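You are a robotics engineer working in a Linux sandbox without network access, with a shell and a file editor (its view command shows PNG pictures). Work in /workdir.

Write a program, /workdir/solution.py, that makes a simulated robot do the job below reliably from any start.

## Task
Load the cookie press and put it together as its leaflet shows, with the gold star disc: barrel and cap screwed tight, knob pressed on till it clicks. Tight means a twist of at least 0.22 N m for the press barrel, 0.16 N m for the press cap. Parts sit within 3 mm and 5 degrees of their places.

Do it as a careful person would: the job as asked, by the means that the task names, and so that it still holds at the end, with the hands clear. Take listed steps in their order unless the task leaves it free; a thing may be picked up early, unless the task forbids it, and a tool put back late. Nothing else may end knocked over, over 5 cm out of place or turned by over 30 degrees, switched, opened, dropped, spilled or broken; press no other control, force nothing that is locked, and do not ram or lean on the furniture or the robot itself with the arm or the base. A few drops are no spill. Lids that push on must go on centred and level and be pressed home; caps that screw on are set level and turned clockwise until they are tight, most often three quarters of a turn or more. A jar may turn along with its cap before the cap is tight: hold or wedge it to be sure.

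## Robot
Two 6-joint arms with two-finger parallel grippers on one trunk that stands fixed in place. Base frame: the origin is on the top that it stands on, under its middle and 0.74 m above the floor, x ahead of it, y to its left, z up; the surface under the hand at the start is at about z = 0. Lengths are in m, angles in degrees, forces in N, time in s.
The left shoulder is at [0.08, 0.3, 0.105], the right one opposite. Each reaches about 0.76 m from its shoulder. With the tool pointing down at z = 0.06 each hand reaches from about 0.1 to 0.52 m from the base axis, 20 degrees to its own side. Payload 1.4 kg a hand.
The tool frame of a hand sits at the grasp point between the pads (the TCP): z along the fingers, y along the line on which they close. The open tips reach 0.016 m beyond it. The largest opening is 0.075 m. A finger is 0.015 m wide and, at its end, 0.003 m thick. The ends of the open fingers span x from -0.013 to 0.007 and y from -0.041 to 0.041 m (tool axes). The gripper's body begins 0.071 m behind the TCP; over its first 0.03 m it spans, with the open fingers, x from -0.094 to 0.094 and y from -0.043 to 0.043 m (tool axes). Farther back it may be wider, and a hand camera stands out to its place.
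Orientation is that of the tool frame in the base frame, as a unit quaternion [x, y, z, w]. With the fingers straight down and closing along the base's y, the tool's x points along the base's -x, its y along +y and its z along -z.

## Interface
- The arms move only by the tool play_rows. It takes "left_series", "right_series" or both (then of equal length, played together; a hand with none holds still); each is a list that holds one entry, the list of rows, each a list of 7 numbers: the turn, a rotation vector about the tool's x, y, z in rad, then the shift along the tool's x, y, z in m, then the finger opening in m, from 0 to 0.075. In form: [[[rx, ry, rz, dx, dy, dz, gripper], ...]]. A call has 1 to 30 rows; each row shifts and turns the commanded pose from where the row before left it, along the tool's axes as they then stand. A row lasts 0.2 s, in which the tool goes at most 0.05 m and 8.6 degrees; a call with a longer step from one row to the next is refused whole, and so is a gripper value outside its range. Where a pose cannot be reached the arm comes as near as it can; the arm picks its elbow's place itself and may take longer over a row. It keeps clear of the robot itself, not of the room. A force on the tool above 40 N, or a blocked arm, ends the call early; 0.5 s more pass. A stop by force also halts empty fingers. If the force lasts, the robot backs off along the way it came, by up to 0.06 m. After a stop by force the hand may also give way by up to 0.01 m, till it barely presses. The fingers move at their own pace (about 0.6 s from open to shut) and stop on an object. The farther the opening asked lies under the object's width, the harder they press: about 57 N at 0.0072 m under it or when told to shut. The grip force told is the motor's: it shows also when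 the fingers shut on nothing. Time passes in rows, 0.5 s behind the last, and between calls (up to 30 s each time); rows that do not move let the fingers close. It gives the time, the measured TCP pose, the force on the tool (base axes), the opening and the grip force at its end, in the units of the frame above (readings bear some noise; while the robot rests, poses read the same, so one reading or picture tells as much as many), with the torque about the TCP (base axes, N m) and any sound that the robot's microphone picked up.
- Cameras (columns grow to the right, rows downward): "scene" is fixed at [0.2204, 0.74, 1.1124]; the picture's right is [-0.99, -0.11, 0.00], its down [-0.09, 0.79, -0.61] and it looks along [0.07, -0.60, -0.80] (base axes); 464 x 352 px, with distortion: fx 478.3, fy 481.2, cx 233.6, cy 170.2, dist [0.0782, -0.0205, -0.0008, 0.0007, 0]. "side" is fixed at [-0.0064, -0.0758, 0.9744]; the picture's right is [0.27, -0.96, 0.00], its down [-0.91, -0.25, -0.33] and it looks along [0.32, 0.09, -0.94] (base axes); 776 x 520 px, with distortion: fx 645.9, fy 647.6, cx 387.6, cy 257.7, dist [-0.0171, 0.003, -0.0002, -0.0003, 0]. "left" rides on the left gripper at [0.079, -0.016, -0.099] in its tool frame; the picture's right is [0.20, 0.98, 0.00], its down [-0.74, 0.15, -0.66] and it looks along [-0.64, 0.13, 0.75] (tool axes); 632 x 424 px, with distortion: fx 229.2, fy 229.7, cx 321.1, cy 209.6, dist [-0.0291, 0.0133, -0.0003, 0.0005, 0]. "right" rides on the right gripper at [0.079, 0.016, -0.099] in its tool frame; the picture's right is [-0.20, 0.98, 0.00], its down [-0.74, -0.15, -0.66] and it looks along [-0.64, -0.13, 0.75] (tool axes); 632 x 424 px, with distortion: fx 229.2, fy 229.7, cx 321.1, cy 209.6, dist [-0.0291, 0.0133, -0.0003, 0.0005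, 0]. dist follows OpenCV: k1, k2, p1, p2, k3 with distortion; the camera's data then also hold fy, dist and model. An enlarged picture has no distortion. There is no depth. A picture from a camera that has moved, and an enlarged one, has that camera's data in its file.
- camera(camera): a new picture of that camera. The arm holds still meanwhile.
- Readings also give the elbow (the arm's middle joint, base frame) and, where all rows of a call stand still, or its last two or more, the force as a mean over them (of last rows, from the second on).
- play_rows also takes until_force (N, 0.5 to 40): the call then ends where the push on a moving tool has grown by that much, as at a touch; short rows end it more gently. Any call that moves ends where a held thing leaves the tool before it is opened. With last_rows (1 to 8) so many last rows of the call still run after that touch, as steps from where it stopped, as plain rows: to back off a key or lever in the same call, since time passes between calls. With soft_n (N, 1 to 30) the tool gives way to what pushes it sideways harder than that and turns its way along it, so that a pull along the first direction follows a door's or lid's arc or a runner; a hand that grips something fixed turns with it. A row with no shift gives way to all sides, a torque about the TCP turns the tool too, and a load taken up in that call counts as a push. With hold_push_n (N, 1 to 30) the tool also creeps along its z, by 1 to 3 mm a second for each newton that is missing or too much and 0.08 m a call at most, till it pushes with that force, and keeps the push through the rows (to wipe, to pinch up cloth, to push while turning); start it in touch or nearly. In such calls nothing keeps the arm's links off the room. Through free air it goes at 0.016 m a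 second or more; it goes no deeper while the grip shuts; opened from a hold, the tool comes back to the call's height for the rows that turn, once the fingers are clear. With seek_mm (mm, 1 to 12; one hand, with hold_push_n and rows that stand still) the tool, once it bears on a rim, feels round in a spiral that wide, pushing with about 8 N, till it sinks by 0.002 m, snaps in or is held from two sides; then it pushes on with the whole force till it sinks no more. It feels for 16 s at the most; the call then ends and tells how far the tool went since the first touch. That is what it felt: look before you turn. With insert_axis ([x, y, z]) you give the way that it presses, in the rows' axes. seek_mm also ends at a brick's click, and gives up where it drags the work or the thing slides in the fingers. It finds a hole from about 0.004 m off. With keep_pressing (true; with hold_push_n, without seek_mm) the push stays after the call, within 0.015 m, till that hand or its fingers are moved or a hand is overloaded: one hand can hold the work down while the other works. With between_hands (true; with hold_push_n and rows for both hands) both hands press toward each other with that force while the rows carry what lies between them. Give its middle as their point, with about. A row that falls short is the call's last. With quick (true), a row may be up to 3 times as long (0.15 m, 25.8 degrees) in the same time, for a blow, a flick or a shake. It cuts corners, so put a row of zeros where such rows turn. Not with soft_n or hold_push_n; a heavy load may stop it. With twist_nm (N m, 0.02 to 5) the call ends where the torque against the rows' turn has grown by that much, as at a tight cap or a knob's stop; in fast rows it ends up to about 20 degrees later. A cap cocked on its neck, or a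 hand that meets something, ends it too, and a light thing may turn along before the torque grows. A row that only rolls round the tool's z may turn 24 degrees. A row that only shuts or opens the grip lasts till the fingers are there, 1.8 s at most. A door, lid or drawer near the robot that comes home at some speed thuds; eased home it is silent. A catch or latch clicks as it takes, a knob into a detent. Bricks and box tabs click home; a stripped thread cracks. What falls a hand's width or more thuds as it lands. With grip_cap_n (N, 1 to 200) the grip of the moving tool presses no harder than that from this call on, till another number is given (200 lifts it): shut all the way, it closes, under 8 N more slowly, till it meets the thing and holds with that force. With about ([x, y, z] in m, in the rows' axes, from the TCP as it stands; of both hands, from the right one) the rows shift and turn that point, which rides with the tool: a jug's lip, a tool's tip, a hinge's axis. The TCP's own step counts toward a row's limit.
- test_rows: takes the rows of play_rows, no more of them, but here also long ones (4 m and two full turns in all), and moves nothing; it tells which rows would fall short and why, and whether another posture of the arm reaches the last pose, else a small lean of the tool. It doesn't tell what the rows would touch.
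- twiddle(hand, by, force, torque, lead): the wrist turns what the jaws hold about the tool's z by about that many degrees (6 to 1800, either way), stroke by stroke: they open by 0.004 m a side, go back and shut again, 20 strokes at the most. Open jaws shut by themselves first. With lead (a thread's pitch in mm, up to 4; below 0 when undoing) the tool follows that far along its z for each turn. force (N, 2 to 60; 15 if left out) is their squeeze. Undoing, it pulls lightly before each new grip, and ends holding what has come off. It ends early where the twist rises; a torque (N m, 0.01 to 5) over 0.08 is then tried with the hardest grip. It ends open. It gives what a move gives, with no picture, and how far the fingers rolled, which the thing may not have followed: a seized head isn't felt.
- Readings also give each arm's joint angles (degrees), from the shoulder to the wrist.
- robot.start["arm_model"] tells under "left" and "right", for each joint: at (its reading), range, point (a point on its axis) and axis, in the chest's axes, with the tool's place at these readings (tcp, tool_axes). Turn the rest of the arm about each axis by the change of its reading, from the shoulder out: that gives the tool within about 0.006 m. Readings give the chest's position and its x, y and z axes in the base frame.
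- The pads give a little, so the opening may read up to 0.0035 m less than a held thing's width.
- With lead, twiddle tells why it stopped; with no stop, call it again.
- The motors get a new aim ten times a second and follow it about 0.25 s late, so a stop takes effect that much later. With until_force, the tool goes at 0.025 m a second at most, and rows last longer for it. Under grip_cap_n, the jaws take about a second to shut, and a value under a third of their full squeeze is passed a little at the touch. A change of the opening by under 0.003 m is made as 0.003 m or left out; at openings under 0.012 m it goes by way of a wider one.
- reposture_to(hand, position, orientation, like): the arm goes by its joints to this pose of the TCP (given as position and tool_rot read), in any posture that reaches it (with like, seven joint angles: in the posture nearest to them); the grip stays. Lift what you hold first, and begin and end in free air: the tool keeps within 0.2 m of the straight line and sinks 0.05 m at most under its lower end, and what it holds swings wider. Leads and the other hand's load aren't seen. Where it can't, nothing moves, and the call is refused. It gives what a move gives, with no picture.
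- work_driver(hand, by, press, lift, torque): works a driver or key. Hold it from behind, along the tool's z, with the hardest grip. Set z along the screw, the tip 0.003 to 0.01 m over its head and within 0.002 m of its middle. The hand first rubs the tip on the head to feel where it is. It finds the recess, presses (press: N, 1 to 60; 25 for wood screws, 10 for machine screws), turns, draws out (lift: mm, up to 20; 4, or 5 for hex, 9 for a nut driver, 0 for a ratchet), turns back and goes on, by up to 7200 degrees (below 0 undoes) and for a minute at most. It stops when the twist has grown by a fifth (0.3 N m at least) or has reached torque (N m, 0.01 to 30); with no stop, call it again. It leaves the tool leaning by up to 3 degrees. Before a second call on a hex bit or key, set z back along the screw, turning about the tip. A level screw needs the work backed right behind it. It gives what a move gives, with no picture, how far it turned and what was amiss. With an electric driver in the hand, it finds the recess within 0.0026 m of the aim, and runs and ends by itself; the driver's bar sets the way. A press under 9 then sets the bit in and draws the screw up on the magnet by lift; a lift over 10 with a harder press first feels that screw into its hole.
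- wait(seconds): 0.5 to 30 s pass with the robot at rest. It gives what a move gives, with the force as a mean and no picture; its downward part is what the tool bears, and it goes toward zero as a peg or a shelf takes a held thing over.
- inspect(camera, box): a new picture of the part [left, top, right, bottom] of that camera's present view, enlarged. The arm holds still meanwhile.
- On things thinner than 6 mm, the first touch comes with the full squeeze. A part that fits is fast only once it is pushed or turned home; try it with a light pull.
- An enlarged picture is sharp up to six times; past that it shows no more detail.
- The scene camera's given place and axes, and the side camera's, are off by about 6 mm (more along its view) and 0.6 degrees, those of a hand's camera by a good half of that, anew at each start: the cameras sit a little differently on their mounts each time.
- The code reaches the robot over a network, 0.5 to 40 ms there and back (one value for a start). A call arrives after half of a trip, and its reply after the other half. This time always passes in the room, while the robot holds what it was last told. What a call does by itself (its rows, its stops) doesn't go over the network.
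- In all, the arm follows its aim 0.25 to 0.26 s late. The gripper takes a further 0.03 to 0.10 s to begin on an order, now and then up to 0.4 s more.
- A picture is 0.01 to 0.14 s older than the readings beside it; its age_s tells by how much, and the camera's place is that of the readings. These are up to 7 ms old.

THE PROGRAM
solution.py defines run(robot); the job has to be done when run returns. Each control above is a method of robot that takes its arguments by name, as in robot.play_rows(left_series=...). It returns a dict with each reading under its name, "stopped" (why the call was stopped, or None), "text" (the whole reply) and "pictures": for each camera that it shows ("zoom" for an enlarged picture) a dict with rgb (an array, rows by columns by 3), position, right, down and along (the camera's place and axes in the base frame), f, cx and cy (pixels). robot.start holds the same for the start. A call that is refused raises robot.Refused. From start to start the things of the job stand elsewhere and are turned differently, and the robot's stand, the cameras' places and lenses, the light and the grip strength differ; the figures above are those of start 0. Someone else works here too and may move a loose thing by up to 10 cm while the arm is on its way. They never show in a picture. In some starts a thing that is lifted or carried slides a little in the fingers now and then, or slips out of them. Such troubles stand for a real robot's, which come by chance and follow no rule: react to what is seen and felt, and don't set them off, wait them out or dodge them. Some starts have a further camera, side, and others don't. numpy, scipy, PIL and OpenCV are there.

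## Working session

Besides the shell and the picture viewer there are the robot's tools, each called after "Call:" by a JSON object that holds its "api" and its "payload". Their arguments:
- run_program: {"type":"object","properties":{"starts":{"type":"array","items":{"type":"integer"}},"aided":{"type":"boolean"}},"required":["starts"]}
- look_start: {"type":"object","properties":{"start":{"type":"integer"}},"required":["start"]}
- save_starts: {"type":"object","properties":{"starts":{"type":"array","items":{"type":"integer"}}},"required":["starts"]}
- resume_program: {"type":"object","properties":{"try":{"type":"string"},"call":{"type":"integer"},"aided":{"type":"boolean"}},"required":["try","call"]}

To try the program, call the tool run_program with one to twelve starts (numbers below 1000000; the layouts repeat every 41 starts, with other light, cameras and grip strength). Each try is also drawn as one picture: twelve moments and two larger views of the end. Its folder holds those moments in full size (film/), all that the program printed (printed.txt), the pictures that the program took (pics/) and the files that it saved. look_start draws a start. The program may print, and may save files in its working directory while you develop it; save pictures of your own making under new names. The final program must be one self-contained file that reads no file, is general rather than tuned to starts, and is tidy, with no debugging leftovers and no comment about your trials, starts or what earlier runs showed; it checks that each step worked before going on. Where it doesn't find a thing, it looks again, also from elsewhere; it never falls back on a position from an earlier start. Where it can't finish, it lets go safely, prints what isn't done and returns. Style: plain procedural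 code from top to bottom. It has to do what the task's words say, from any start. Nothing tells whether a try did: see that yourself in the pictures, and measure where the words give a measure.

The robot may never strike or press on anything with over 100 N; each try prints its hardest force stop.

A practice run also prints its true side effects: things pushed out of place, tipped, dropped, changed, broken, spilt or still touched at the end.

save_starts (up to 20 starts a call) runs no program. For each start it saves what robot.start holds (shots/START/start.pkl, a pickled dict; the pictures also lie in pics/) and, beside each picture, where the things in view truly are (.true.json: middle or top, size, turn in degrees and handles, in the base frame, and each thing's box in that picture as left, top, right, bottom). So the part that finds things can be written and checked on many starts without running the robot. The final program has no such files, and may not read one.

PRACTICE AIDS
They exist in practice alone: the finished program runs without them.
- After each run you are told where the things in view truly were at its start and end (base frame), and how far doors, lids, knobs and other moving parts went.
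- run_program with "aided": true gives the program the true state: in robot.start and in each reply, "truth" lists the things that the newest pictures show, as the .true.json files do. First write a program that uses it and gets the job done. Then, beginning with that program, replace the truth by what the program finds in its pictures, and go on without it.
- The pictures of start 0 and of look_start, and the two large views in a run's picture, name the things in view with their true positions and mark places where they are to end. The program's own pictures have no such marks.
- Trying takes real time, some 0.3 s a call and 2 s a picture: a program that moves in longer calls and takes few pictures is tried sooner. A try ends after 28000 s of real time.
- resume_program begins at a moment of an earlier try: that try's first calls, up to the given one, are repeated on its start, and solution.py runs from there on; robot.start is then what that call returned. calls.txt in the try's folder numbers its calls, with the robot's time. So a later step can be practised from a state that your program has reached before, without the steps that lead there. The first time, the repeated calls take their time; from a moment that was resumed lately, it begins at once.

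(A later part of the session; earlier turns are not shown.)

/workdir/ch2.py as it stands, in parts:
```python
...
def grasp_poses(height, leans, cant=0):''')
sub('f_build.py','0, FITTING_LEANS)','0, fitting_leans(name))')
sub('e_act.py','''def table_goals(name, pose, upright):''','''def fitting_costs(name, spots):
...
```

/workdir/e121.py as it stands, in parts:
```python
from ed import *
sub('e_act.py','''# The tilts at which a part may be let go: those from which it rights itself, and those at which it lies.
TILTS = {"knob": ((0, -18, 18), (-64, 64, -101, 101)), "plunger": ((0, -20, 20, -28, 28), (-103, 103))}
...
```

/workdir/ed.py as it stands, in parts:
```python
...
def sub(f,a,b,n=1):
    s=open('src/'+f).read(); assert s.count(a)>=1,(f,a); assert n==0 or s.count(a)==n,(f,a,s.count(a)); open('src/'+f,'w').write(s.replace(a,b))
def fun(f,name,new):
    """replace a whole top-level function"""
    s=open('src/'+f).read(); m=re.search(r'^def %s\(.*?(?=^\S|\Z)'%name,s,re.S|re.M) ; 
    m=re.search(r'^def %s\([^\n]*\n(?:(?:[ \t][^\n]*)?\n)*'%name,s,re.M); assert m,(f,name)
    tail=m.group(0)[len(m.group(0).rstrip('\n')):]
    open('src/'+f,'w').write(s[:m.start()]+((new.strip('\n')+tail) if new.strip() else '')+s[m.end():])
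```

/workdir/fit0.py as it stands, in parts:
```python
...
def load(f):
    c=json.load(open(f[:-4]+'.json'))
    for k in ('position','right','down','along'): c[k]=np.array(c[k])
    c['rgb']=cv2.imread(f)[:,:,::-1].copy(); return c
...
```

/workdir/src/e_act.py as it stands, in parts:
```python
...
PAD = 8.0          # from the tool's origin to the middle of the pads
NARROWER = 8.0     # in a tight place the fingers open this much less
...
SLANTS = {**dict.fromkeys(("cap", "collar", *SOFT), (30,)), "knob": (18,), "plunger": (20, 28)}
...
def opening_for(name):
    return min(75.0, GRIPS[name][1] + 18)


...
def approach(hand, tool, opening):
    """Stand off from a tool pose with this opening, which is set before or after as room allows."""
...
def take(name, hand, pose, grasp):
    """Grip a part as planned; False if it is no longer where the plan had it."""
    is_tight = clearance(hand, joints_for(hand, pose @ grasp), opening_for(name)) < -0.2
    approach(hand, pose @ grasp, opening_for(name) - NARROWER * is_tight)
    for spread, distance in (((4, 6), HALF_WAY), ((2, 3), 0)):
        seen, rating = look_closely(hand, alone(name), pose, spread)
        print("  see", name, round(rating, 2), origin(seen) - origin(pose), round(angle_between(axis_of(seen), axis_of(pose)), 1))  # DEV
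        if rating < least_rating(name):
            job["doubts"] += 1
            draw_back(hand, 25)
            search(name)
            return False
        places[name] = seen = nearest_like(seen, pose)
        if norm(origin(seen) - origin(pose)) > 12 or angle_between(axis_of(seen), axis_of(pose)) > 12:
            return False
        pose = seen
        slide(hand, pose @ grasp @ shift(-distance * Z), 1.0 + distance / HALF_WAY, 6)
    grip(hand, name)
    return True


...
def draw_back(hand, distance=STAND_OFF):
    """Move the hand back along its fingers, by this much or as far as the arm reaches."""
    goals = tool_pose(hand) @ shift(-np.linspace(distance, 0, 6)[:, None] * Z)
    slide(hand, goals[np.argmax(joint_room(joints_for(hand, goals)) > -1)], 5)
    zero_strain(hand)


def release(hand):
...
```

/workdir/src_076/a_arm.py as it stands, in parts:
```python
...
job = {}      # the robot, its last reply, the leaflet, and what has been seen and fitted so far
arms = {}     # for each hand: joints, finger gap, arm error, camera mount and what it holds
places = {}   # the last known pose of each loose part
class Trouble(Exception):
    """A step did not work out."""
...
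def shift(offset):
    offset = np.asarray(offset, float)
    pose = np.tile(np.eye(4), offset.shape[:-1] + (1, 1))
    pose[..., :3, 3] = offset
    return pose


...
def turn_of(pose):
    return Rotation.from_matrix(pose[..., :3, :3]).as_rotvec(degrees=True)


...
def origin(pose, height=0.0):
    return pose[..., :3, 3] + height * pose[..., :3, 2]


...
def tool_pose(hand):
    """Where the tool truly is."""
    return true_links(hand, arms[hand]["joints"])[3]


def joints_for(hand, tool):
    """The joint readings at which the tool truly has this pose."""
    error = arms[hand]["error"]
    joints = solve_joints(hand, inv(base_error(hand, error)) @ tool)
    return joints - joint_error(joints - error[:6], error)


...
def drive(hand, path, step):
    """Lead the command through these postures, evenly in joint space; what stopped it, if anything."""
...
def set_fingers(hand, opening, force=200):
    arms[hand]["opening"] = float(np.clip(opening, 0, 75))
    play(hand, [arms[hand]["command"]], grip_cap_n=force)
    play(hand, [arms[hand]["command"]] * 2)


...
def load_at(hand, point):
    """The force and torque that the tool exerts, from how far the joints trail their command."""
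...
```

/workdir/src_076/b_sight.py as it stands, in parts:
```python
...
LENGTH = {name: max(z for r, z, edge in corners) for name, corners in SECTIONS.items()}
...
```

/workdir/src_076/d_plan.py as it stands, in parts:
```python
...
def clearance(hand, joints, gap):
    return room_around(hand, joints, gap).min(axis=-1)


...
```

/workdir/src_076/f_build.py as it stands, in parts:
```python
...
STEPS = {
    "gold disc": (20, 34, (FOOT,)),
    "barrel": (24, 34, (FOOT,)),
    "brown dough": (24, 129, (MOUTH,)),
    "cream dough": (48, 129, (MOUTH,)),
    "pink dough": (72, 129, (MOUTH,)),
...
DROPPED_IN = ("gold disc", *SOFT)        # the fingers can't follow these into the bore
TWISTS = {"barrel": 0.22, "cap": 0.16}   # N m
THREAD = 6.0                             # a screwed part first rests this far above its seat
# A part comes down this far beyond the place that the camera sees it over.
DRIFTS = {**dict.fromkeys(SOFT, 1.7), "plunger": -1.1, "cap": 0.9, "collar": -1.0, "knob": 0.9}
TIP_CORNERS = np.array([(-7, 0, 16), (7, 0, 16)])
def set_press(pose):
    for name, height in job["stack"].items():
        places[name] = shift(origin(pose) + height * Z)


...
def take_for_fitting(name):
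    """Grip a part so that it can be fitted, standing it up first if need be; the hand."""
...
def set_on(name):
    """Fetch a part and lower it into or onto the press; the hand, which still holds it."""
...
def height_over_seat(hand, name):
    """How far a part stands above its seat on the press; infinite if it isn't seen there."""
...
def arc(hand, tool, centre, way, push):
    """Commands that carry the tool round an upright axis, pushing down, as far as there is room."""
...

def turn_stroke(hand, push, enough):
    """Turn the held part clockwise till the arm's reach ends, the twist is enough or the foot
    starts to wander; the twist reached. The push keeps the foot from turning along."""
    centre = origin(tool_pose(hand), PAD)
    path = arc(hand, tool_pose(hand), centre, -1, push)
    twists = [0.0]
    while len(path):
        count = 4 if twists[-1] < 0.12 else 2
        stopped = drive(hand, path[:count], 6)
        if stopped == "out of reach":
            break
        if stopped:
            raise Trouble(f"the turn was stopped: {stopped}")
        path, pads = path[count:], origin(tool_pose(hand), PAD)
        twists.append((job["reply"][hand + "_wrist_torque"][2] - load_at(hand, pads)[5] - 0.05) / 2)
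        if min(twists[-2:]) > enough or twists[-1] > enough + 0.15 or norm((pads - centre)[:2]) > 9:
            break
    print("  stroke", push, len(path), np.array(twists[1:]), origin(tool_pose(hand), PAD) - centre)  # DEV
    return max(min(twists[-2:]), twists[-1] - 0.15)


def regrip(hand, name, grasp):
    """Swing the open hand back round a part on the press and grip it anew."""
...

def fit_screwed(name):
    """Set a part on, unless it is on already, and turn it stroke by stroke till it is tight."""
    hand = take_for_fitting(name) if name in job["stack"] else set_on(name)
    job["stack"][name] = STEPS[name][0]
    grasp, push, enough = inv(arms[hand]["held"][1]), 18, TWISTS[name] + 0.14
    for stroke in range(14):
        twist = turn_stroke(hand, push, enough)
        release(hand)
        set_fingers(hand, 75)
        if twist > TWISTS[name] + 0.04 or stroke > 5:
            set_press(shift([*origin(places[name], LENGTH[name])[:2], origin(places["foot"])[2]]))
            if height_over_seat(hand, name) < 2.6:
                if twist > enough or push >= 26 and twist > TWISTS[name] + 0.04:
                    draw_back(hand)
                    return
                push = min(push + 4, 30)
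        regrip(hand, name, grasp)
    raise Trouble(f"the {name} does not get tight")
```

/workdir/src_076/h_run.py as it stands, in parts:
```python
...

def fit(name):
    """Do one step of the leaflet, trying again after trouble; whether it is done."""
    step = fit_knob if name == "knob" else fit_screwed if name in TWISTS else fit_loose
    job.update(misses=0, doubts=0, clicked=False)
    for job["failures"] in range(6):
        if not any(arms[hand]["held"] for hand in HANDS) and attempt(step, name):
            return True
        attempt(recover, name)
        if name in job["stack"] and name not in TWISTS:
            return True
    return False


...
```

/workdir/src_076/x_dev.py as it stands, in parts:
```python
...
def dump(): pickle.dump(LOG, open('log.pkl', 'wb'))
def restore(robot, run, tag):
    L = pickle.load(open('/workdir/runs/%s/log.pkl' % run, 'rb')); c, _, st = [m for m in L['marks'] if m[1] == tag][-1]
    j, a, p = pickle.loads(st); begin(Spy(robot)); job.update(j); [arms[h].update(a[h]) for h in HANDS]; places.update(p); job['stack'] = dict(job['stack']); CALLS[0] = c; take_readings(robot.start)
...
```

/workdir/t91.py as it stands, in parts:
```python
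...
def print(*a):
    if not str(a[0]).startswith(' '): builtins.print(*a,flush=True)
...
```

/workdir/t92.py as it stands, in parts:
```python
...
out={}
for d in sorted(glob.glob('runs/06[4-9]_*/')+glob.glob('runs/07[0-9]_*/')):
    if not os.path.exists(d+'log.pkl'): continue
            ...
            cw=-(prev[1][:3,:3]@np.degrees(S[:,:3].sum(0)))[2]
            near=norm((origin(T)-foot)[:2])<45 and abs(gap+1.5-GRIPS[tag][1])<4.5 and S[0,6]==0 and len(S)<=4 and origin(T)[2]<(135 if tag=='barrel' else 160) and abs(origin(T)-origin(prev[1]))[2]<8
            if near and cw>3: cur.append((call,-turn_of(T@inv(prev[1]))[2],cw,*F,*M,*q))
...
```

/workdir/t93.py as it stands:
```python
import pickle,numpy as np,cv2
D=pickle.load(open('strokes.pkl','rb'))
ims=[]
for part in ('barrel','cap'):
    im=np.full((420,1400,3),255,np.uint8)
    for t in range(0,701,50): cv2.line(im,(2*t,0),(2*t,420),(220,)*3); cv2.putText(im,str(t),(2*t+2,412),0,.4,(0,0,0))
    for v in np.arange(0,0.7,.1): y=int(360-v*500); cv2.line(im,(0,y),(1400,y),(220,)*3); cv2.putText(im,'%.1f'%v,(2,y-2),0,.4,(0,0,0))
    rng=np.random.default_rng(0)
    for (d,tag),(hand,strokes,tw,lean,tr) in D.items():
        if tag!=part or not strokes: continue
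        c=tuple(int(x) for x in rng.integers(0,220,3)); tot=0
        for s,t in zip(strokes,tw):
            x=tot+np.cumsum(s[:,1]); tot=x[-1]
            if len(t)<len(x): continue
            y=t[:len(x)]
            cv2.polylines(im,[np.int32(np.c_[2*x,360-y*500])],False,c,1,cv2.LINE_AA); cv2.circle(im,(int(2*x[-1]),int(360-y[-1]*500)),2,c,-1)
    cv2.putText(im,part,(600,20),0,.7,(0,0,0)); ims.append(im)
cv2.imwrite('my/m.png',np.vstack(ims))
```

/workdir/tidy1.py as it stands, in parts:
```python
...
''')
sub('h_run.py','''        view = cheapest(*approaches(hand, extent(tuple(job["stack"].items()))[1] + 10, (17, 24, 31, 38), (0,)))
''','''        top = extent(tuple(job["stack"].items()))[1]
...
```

View /workdir/my/m.png

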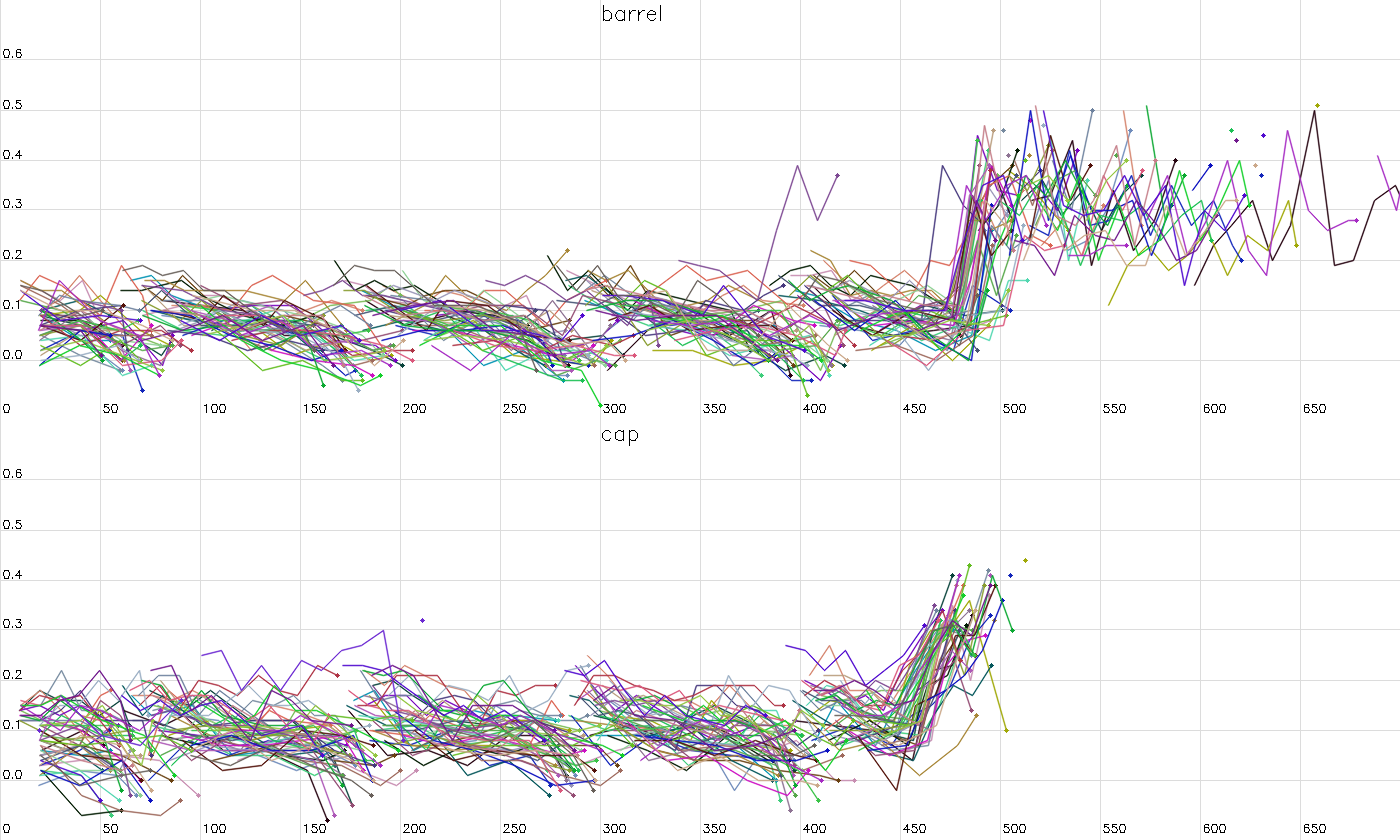

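```bash
cd /workdir && cat > t94.py <<'EOF'
import pickle,numpy as np
np.set_printoptions(precision=2,suppress=True,linewidth=200)
D=pickle.load(open('strokes.pkl','rb'))
for part in ('barrel','cap'):
    A=np.vstack([s for (d,tag),(h,S,tw,l,t) in D.items() if tag==part for s in S[:5]])
    print(part,'Fz pct',np.percentile(A[:,5],[1,10,50,90,99,100]),'|F|',np.percentile(np.linalg.norm(A[:,3:6],axis=1),[50,90,99,100]),'Fxy',np.percentile(np.linalg.norm(A[:,3:5],axis=1),[50,90,99]))
    run=[];slip=[]
    for (d,tag),(h,S,tw,l,t) in D.items():
        if tag!=part or not S: continue
        a=np.vstack(S); x=np.cumsum(a[:,1]); run+=list(a[(x>100)&(x<430),8]); slip+=list(a[x>(510 if part=='barrel' else 480),8])
    print('  raw Mz running',np.percentile(run,[10,50,90]),'after seat',np.percentile(slip,[10,50,90]),len(slip))
EOF
python3 t94.py; grep -h "stroke 2[0-9]\|stroke 30" runs/0[67]*/dev.txt | cut -c1-150; grep -l "crack" runs/*/dev.txt runs/*/printed.txt 2>/dev/null | head; grep -n -A12 "^def listen" src/a_arm.py
```

```text
barrel Fz pct [11.9  13.   15.   17.3  18.84 19.8 ] |F| [15.28 17.46 19.   20.2 ] Fxy [2.56 5.1  6.83]
  raw Mz running [0.02 0.07 0.12] after seat [0.16 0.3  0.43] 225
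cap Fz pct [11.42 13.27 15.3  17.3  18.6  19.5 ] |F| [15.42 17.37 18.67 19.53] Fxy [1.97 4.12 6.16]
  raw Mz running [0.04 0.08 0.13] after seat [0.28 0.39 0.49] 45
  stroke 22 10 [0.23 0.36 0.22 0.24 0.3  0.46 0.29] [ 8.01  6.15 -3.98]
  stroke 26 23 [0.54] [-2.66 -2.75 -6.49]
  stroke 22 21 [0.41 0.48] [-3.72  4.23 -7.18]
  stroke 22 15 [0.3  0.32 0.36 0.46 0.52] [ 7.5   1.63 -5.72]
  stroke 22 19 [0.5  0.27 0.51] [-1.3   5.29 -4.17]
  stroke 22 21 [0.46 0.68] [-6.91  8.15 -6.21]
  stroke 22 23 [0.53] [-4.18 -1.07 -6.33]
  stroke 22 22 [0.62] [-6.65  4.15 -6.19]
  stroke 22 21 [0.37 0.36] [ -6.08 -10.75  -5.7 ]
  stroke 22 21 [0.44 0.5 ] [-6.47  6.02 -8.89]
  stroke 22 21 [0.51 0.42] [ 1.23 -2.49 -4.89]
  stroke 22 21 [0.41 0.37] [ -4.31   6.73 -10.55]
  stroke 22 17 [0.35 0.3  0.42 0.37] [-3.92 -2.47 -5.57]
  stroke 22 22 [0.52] [-1.54 -2.77 -5.81]
  stroke 22 22 [0.53] [-3.83 -2.97 -5.46]
  stroke 22 20 [0.41 0.43] [-4.53 -2.34 -7.94]
  stroke 22 22 [0.56] [-3.69  2.06 -6.85]
  stroke 22 23 [0.56] [-2.68 -0.87 -4.36]
  stroke 22 21 [0.48 0.59] [-4.36  3.54 -5.22]
  stroke 22 23 [0.61] [-5.95  3.63 -4.75]
  stroke 22 23 [0.54] [-3.09 -2.37 -5.86]
  stroke 22 21 [0.41 0.38] [-1.48 -1.29 -3.04]
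  stroke 22 21 [0.41 0.41] [-4.08 -2.6  -5.33]
  stroke 22 4 [0.21 0.5  0.28 0.41 0.3  0.3  0.32 0.21 0.31 0.31] [ 5.96  6.87 -4.85]
  stroke 26 19 [0.34 0.39 0.49] [-4.01 -0.78 -9.32]
  stroke 22 20 [0.47 0.44] [-5.37 -4.63 -4.98]
  stroke 22 22 [0.55] [-3.15 -3.15 -6.07]
  stroke 22 17 [0.51 0.28 0.37 0.62] [ 4.07  6.15 -7.34]
  stroke 22 0 [0.32 0.26 0.37 0.2  0.31 0.21 0.24 0.38 0.24 0.31 0.4  0.31 0.27] [ 5.07 -0.04 -2.03]
  stroke 26 23 [0.49] [-7.89 -5.91 -8.55]
  stroke 22 8 [0.51 0.29 0.27 0.32 0.43 0.23 0.4  0.39] [ 7.83 -1.12 -2.02]
  stroke 22 17 [0.28 0.36 0.4  0.41] [-4.01 -5.7  -4.39]
  stroke 22 17 [0.41 0.3  0.51 0.36] [-7.65 -3.62 -6.7 ]
  stroke 22 21 [0.45 0.49] [-3.51 -1.71 -6.04]
185:def listen(reply):
186-    job["clicked"] |= any(sound in str(reply.get("heard")) for sound in ("snap", "click"))
187-    return reply
188-
189-
190-def take_readings(reply):
191-    job["reply"] = listen(reply)
192-    for hand in HANDS:
193-        tool = shift(1000 * np.array(reply[hand + "_position"]))
194-        tool[:3, :3] = Rotation.from_quat(reply[hand + "_tool_rot"]).as_matrix()
195-        angles = posture(hand, np.delete(reply[hand + "_joint angles"], 2) - np.array([0, 0, 0, 0, 90, 0]))
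196-        arms[hand]["joints"] = np.nanmean([angles, solve_joints(hand, tool)], axis=0)
197-        arms[hand]["gap"] = 1000 * reply[hand + "_finger_gap"]
```

```bash
cd /workdir && cat > e122.py <<'EOF'
from ed import *
sub('f_build.py','''TWISTS = {"barrel": 0.22, "cap": 0.16}   # N m
''','''TWISTS = {"barrel": 0.22, "cap": 0.16}   # N m
TURNS = {"barrel": 505, "cap": 485}      # after so many degrees a thread has run out
PUSHES = {"barrel": 22, "cap": 18}       # N; this keeps the foot from turning along too soon
''')
fun('f_build.py','turn_stroke','''
def is_tight(name, twist):
    """The joints' friction can pass for a twist, so far more is wanted until the thread has run out."""
    return twist > TWISTS[name] + (0.14 if job["turned"] > TURNS[name] else 0.34)


def turn_stroke(hand, name, push):
    """Turn the held part clockwise till the arm's reach ends, it is tight or the foot starts to
    wander; the twist reached."""
    centre = origin(tool_pose(hand), PAD)
    path = arc(hand, tool_pose(hand), centre, -1, push)
    twists, twist = [0.0], 0.0
    while len(path):
        count, before = 4 if twists[-1] < 0.12 else 2, tool_pose(hand)
        stopped = drive(hand, path[:count], 6)
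        job["turned"] -= turn_of(tool_pose(hand) @ inv(before))[2]
        if stopped == "out of reach":
            break
        if stopped:
            raise Trouble(f"the turn was stopped: {stopped}")
        path, pads = path[count:], origin(tool_pose(hand), PAD)
        twists.append((job["reply"][hand + "_wrist_torque"][2] - load_at(hand, pads)[5] - 0.05) / 2)
        twist = max(min(twists[-2:]), twists[-1] - 0.15)
        if is_tight(name, twist) or norm((pads - centre)[:2]) > 9:
            break
    print("  stroke", push, len(path), np.array(twists[1:]), origin(tool_pose(hand), PAD) - centre, round(job["turned"]))  # DEV
    return twist
''')
fun('f_build.py','fit_screwed','''
def fit_screwed(name):
    """Set a part on, unless it is on already, and turn it stroke by stroke till it is tight."""
    hand = take_for_fitting(name) if name in job["stack"] else set_on(name)
    job["stack"][name] = STEPS[name][0]
    grasp, push = inv(arms[hand]["held"][1]), PUSHES[name]
    for _ in range(14):
        twist = turn_stroke(hand, name, push)
        release(hand)
        set_fingers(hand, 75)
        if is_tight(name, twist) or job["turned"] > TURNS[name]:
            set_press(shift([*origin(places[name], LENGTH[name])[:2], origin(places["foot"])[2]]))
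            if height_over_seat(hand, name) < 2.6:
                if is_tight(name, twist) or push >= 30 and twist > TWISTS[name] + 0.04:
                    draw_back(hand)
                    return
                push = min(push + 4, 30)
        regrip(hand, name, grasp)
    raise Trouble(f"the {name} does not get tight")
''')
sub('h_run.py' if 'def fit(' in open('src/h_run.py').read() else 'f_build.py','job.update(misses=0, doubts=0, clicked=False)','job.update(misses=0, doubts=0, turned=0.0, clicked=False)')
sub('e_act.py','''    is_tight = clearance(hand, joints_for(hand, pose @ grasp), opening_for(name)) < -0.2
    approach(hand, pose @ grasp, opening_for(name) - NARROWER * is_tight)''','''    is_cramped = clearance(hand, joints_for(hand, pose @ grasp), opening_for(name)) < -0.2
    approach(hand, pose @ grasp, opening_for(name) - NARROWER * is_cramped)''')
EOF
python3 e122.py && grep -n "is_tight\|turned\"" src/*.py | cut -c1-140
cat > x_exp.py <<'EOF'
def run(robot):
    try:
        restore(robot, '078_start35', 'laid cap')
        print(fit('cap'))
    except Exception: builtins.print(traceback.format_exc()[-900:])
    dump()
EOF
sh mk.sh x_exp.py
```

```text
src/f_build.py:295:def is_tight(name, twist):
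src/f_build.py:297:    return twist > TWISTS[name] + (0.14 if job["turned"] > TURNS[name] else 0.34)
src/f_build.py:309:        job["turned"] -= turn_of(tool_pose(hand) @ inv(before))[2]
src/f_build.py:317:        if is_tight(name, twist) or norm((pads - centre)[:2]) > 9:
src/f_build.py:319:    print("  stroke", push, len(path), np.array(twists[1:]), origin(tool_pose(hand), PAD) - centre, round(job["turned"]))
src/f_build.py:351:        if is_tight(name, twist) or job["turned"] > TURNS[name]:
src/f_build.py:354:                if is_tight(name, twist) or push >= 30 and twist > TWISTS[name] + 0.04:
```

Call:
{"api": "resume_program", "payload": {"try": "078_start35", "call": 728}}

```text
start 35: the program ran to its end; ended at 977 s after 171 calls; force stops 0; side effects: none; picture: runs/080_start35/film.png
truly, at the start (base frame, m): cookie press foot middle [0.313, -0.174, 0.017], turned -91.0 degrees; gold star disc middle [0.291, -0.029, 0.02], turned -91.0 degrees; brown dough round middle [0.138, -0.064, 0.012], turned -55.0 degrees; cream dough round middle [0.341, 0.058, 0.022], turned -115.0 degrees; pink dough round middle [0.418, -0.28, 0.017], turned 90.0 degrees; press plunger middle [0.425, -0.542, 0.012], turned 161.0 degrees; orange stop collar middle [0.3, -0.43, 0.017], turned -90.0 degrees; press barrel middle [0.219, -0.205, 0.026], turned 94.0 degrees; press cap middle [0.314, -0.359, 0.018], turned 5.0 degrees; plunger knob middle [0.223, -0.43, 0.025], turned 144.0 degrees; press parts board middle [0.305, -0.38, 0.005], turned -90.0 degrees; dough board middle [0.292, 0.011, 0.009], turned -91.0 degrees; black cross disc middle [0.373, -0.031, 0.02], turned -91.0 degrees; silver sun disc middle [0.209, -0.028, 0.02], turned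 -91.0 degrees; yellow t-shirt middle [0.097, -0.994, 0.026], its own corners (two of the hem, then the upper outer ends) [[-0.017, -1.015, 0.002], [0.064, -1.015, 0.001], [0.115, -0.937, 0.004], [0.101, -0.999, 0.027]], the middle of its top edge [0.008, -0.959, 0.004], 23% lying open
truly, at the end (base frame, m): cookie press foot middle [0.308, -0.166, 0.017], turned 92.0 degrees; brown dough round middle [0.308, -0.165, 0.036], turned -72.0 degrees; cream dough round middle [0.309, -0.166, 0.06], turned -143.0 degrees; pink dough round middle [0.309, -0.165, 0.084], turned -32.0 degrees; press plunger middle [0.309, -0.166, 0.137], turned -9.0 degrees; orange stop collar middle [0.3, -0.43, 0.017], turned -90.0 degrees; press barrel middle [0.308, -0.166, 0.076], turned -145.0 degrees; press cap middle [0.308, -0.166, 0.127], turned -65.0 degrees; plunger knob middle [0.223, -0.43, 0.025], turned 144.0 degrees; silver sun disc middle [0.209, -0.028, 0.02], turned -91.0 degrees; black cross disc middle [0.373, -0.031, 0.02], turned -91.0 degrees; dough board middle [0.292, 0.011, 0.009], turned -91.0 degrees; press parts board middle [0.305, -0.38, 0.005], turned -90.0 degrees; cookie press leaflet middle [0.569, -0.137, 0.133], turned -92.0 degrees
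[899] True
```

```bash
cd /workdir && grep "plan\|stroke\|regrip\|height\|lower" runs/080_start35/dev.txt | cut -c1-200
```

```text
  lower 12.0 [ 1.59  4.84 -0.8 ] [ 0.59  0.45 -1.83  0.02  0.01  0.07] -1.7
  plan cap ('right', [68.0, 49.0, 66.0, 17.0, 3.0, 5.0], 45, 12) 5.1 0
  lower 61.0 [  0.13  -0.13 -55.58] [ 2.2   0.83 -1.98  0.02 -0.05  0.07] 0.0
  stroke 18 0 [0.16 0.13 0.14 0.1  0.01 0.06] [-2.09  1.54 -3.61] 80
  regrip 0.78 [ 309.66 -165.89  123.04]
  stroke 18 0 [0.14 0.15 0.13 0.25 0.07 0.07 0.1  0.06 0.05] [-1.24  2.29 -2.44] 205
  regrip 0.79 [ 309.85 -166.    121.84]
  stroke 18 0 [0.19 0.12 0.12 0.09 0.14 0.21 0.26 0.13 0.17 0.09 0.02] [-1.09  1.77 -2.34] 330
  regrip 0.8 [ 309.17 -165.9   120.21]
  stroke 18 0 [0.17 0.06 0.15 0.15 0.17 0.12 0.14 0.21 0.11 0.06] [-1.09  2.07 -2.47] 456
  regrip 0.78 [ 309.67 -166.35  118.84]
  stroke 18 10 [0.25 0.21 0.17 0.18 0.18 0.38 0.37] [-3.3   0.83 -6.32] 528
  height cap [ 308.62 -166.43   -0.42] rest 0.54 0.30 [0.  0.5] part 0.61 0.23 [0. 0.]
```

```bash
cd /workdir && sed -i 's/ and len(S)<=4 and/ and/; s/and abs(origin(T)-origin(prev\[1\]))\[2\]<8/and abs(origin(T)-origin(prev[1]))[2]<14/; s/07\[0-9\]_\*/07[0-9]_*/' t92.py && python3 t92.py > o1.txt; awk 'NR%9==0' o1.txt | cut -c1-130; tail -1 o1.txt; sed -i 's/(2\*t,0),(2\*t,420)/(2*t,0),(2*t,420)/' t93.py; python3 t93.py; python3 - <<'EOF'
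import pickle,numpy as np
D=pickle.load(open('/workdir/strokes.pkl','rb'))
for part in ('barrel','cap'):
    on=[];end=[];bad=0
    for (d,tag),(h,S,tw,l,tr) in D.items():
        if tag!=part or not S: continue
        if [len(s) for s in S]!=[len(t) for t in tw]: bad+=1; continue
        x=np.cumsum(np.vstack(S)[:,1]); y=np.concatenate(tw); k=np.flatnonzero((y>0.28)&(x>400)); 
        if len(k): on.append(x[k[0]])
        end.append(x[-1])
    print(part,bad,'first >0.28',np.sort(on).round(),'\n end',np.sort(end).round())
EOF
```

```text
065_start63 barrel l 31   6 [69, 129, 125, 119, 122, 11] 578 run 0.11 last [0.64]
068_start88 barrel r 31   6 [75, 124, 124, 125, 124, 21] 595 run 0.14 last [0.41 0.43]
072_start103 barrel l 24   6 [90, 125, 125, 124, 112, 21] 599 run 0.14 last [0.48 0.59]
074_start39 barrel r 17   5 [110, 125, 125, 124, 82] 567 run 0.07 last [0.07 0.38 0.48]
076_start75 barrel r 24   7 [95, 125, 125, 125, 104, 42, 42] 662 run 0.34 last [0.36 0.4  0.41]
064_start60 cap r 17   5 [113, 124, 123, 123, 82] 567 run 0.06 last [0.2  0.37 0.39]
068_start83 cap r 24   5 [100, 125, 125, 125, 82] 558 run 0.07 last [0.29 0.25 0.47]
068_start92 cap r 24   5 [80, 130, 120, 125, 83] 540 run 0.10 last [0.17 0.32 0.3 ]
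072_start110 cap r 24   5 [90, 125, 125, 125, 92] 558 run 0.11 last [0.32 0.25 0.45]
075_start77 cap r 31   6 [74, 124, 129, 124, 122, 11] 588 run 0.24 last [0.55]
076_start81 cap r 24   5 [89, 125, 125, 124, 82] 547 run 0.07 last [0.3  0.31 0.46]
078_start35 cap r 45   4 [89, 125, 124, 23] 362 run 0.23 last [0.32 0.33]
barrel 1 first >0.28 [533. 545. 546. 546. 546. 549. 549. 550. 551. 551. 551. 552. 552. 552.
 552. 552. 553. 554. 555. 556. 556. 558. 558. 558. 558. 567. 571. 572.
 572. 572. 573. 573. 574. 577. 578. 579. 580. 580. 584. 585. 587. 588.
 590. 598. 599. 602. 609. 627.] 
 end [552. 561. 562. 566. 568. 568. 572. 573. 577. 578. 579. 584. 587. 588.
 588. 588. 591. 593. 596. 597. 600. 605. 607. 608. 609. 609. 622. 628.
 628. 629. 654. 655. 657. 660. 661. 662. 665. 689. 704. 713. 715. 724.
 724. 726. 728. 769. 820. 850.]
cap 0 first >0.28 [522. 523. 527. 528. 528. 528. 528. 529. 529. 529. 530. 530. 530. 530.
 530. 531. 531. 531. 533. 533. 533. 535. 536. 536. 537. 537. 537. 538.
 538. 538. 538. 539. 539. 539. 540. 540. 540. 541. 546. 547. 549. 554.
 554. 558. 560. 563. 563. 575. 577.] 
 end [363. 532. 537. 538. 539. 540. 540. 540. 541. 542. 543. 543. 545. 547.
 547. 548. 548. 548. 548. 549. 549. 550. 550. 551. 551. 551. 556. 556.
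 556. 557. 558. 559. 559. 563. 563. 564. 565. 568. 568. 569. 571. 573.
 575. 576. 577. 581. 584. 589. 594. 600.]
```

View /workdir/my/m.png

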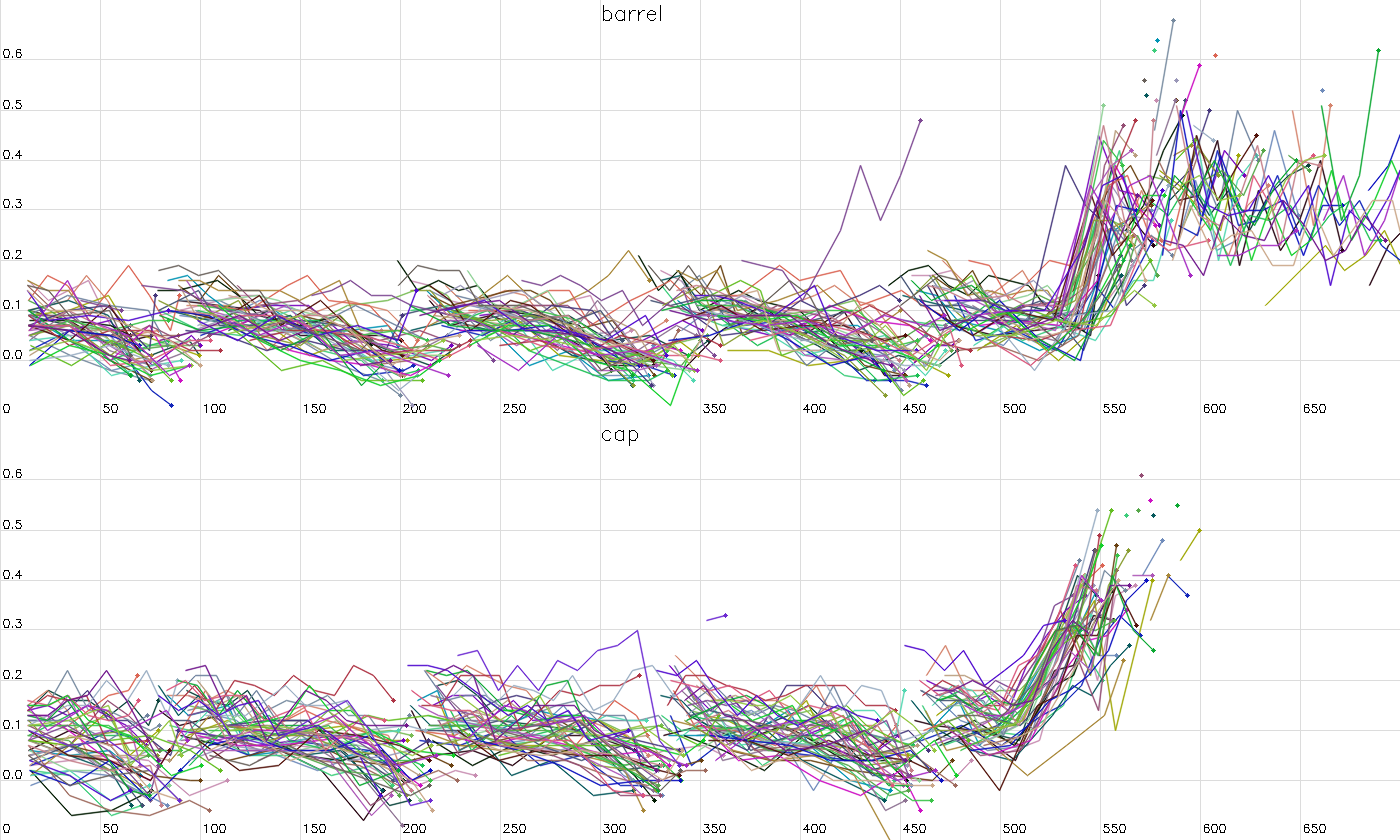

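```bash
cd /workdir && python3 - <<'EOF'
from ed import *
sub('f_build.py','TURNS = {"barrel": 505, "cap": 485} ','TURNS = {"barrel": 565, "cap": 540} ')
EOF
grep "plan barrel\|stroke\|regrip" runs/075_start72/dev.txt | head -16 | cut -c1-170; sh mk.sh; sh mkfinal.sh; awk 'length>110' final.py; python3 lint.py | head -5; free -m | head -2
```

```text
  plan barrel ('right', [59.0, 18.0, 114.0, 43.0, 29.0, -83.0], 60, 92) -3.7 0
  plan barrel ('left', [-11.0, -13.0, 123.0, 37.0, 2.0, 6.0], 31, 92) 3.7 0
  stroke 18 0 [ 0.1   0.06 -0.02] [-1.64  0.67 -4.56]
  regrip 0.63 [ 263.68 -158.95   34.62]
  stroke 18 0 [0.12 0.1  0.08 0.03 0.1  0.03] [-2.51  1.2  -5.48]
  regrip 0.63 [ 263.34 -158.96   33.51]
  stroke 18 0 [0.15 0.14 0.1  0.09 0.06 0.07 0.08] [-1.57  1.76 -5.61]
  regrip 0.61 [ 262.81 -158.99   31.53]
  stroke 18 0 [0.13 0.14 0.16 0.13 0.13 0.11 0.09 0.  ] [-1.21  2.85 -5.56]
  regrip 0.61 [ 262.18 -157.74   30.66]
  stroke 18 0 [0.16 0.15 0.17 0.15 0.12 0.14 0.07 0.14 0.03 0.01] [-2.12  1.43 -5.02]
  regrip 0.61 [ 262.12 -158.46   29.5 ]
  stroke 18 1 [0.2  0.19 0.18 0.12 0.26 0.39 0.28 0.37 0.48] [-0.46 -0.81 -5.87]
  stroke 18 0 [0.08 0.07 0.08 0.09 0.06 0.02] [-0.91 -0.37 -2.84]
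  regrip 0.75 [ 267.46 -160.95  125.63]
  stroke 18 0 [0.11 0.1  0.09 0.13 0.12 0.13 0.12 0.09] [-0.95  0.2  -3.03]
unused top: {'run'}
--- 
+++ 
@@ -29 +29 @@
-    except (Trouble, job['robot'].Refused) as trouble:
               total        used        free      shared  buff/cache   available
Mem:            3984         412        3319          13         529        3572
```

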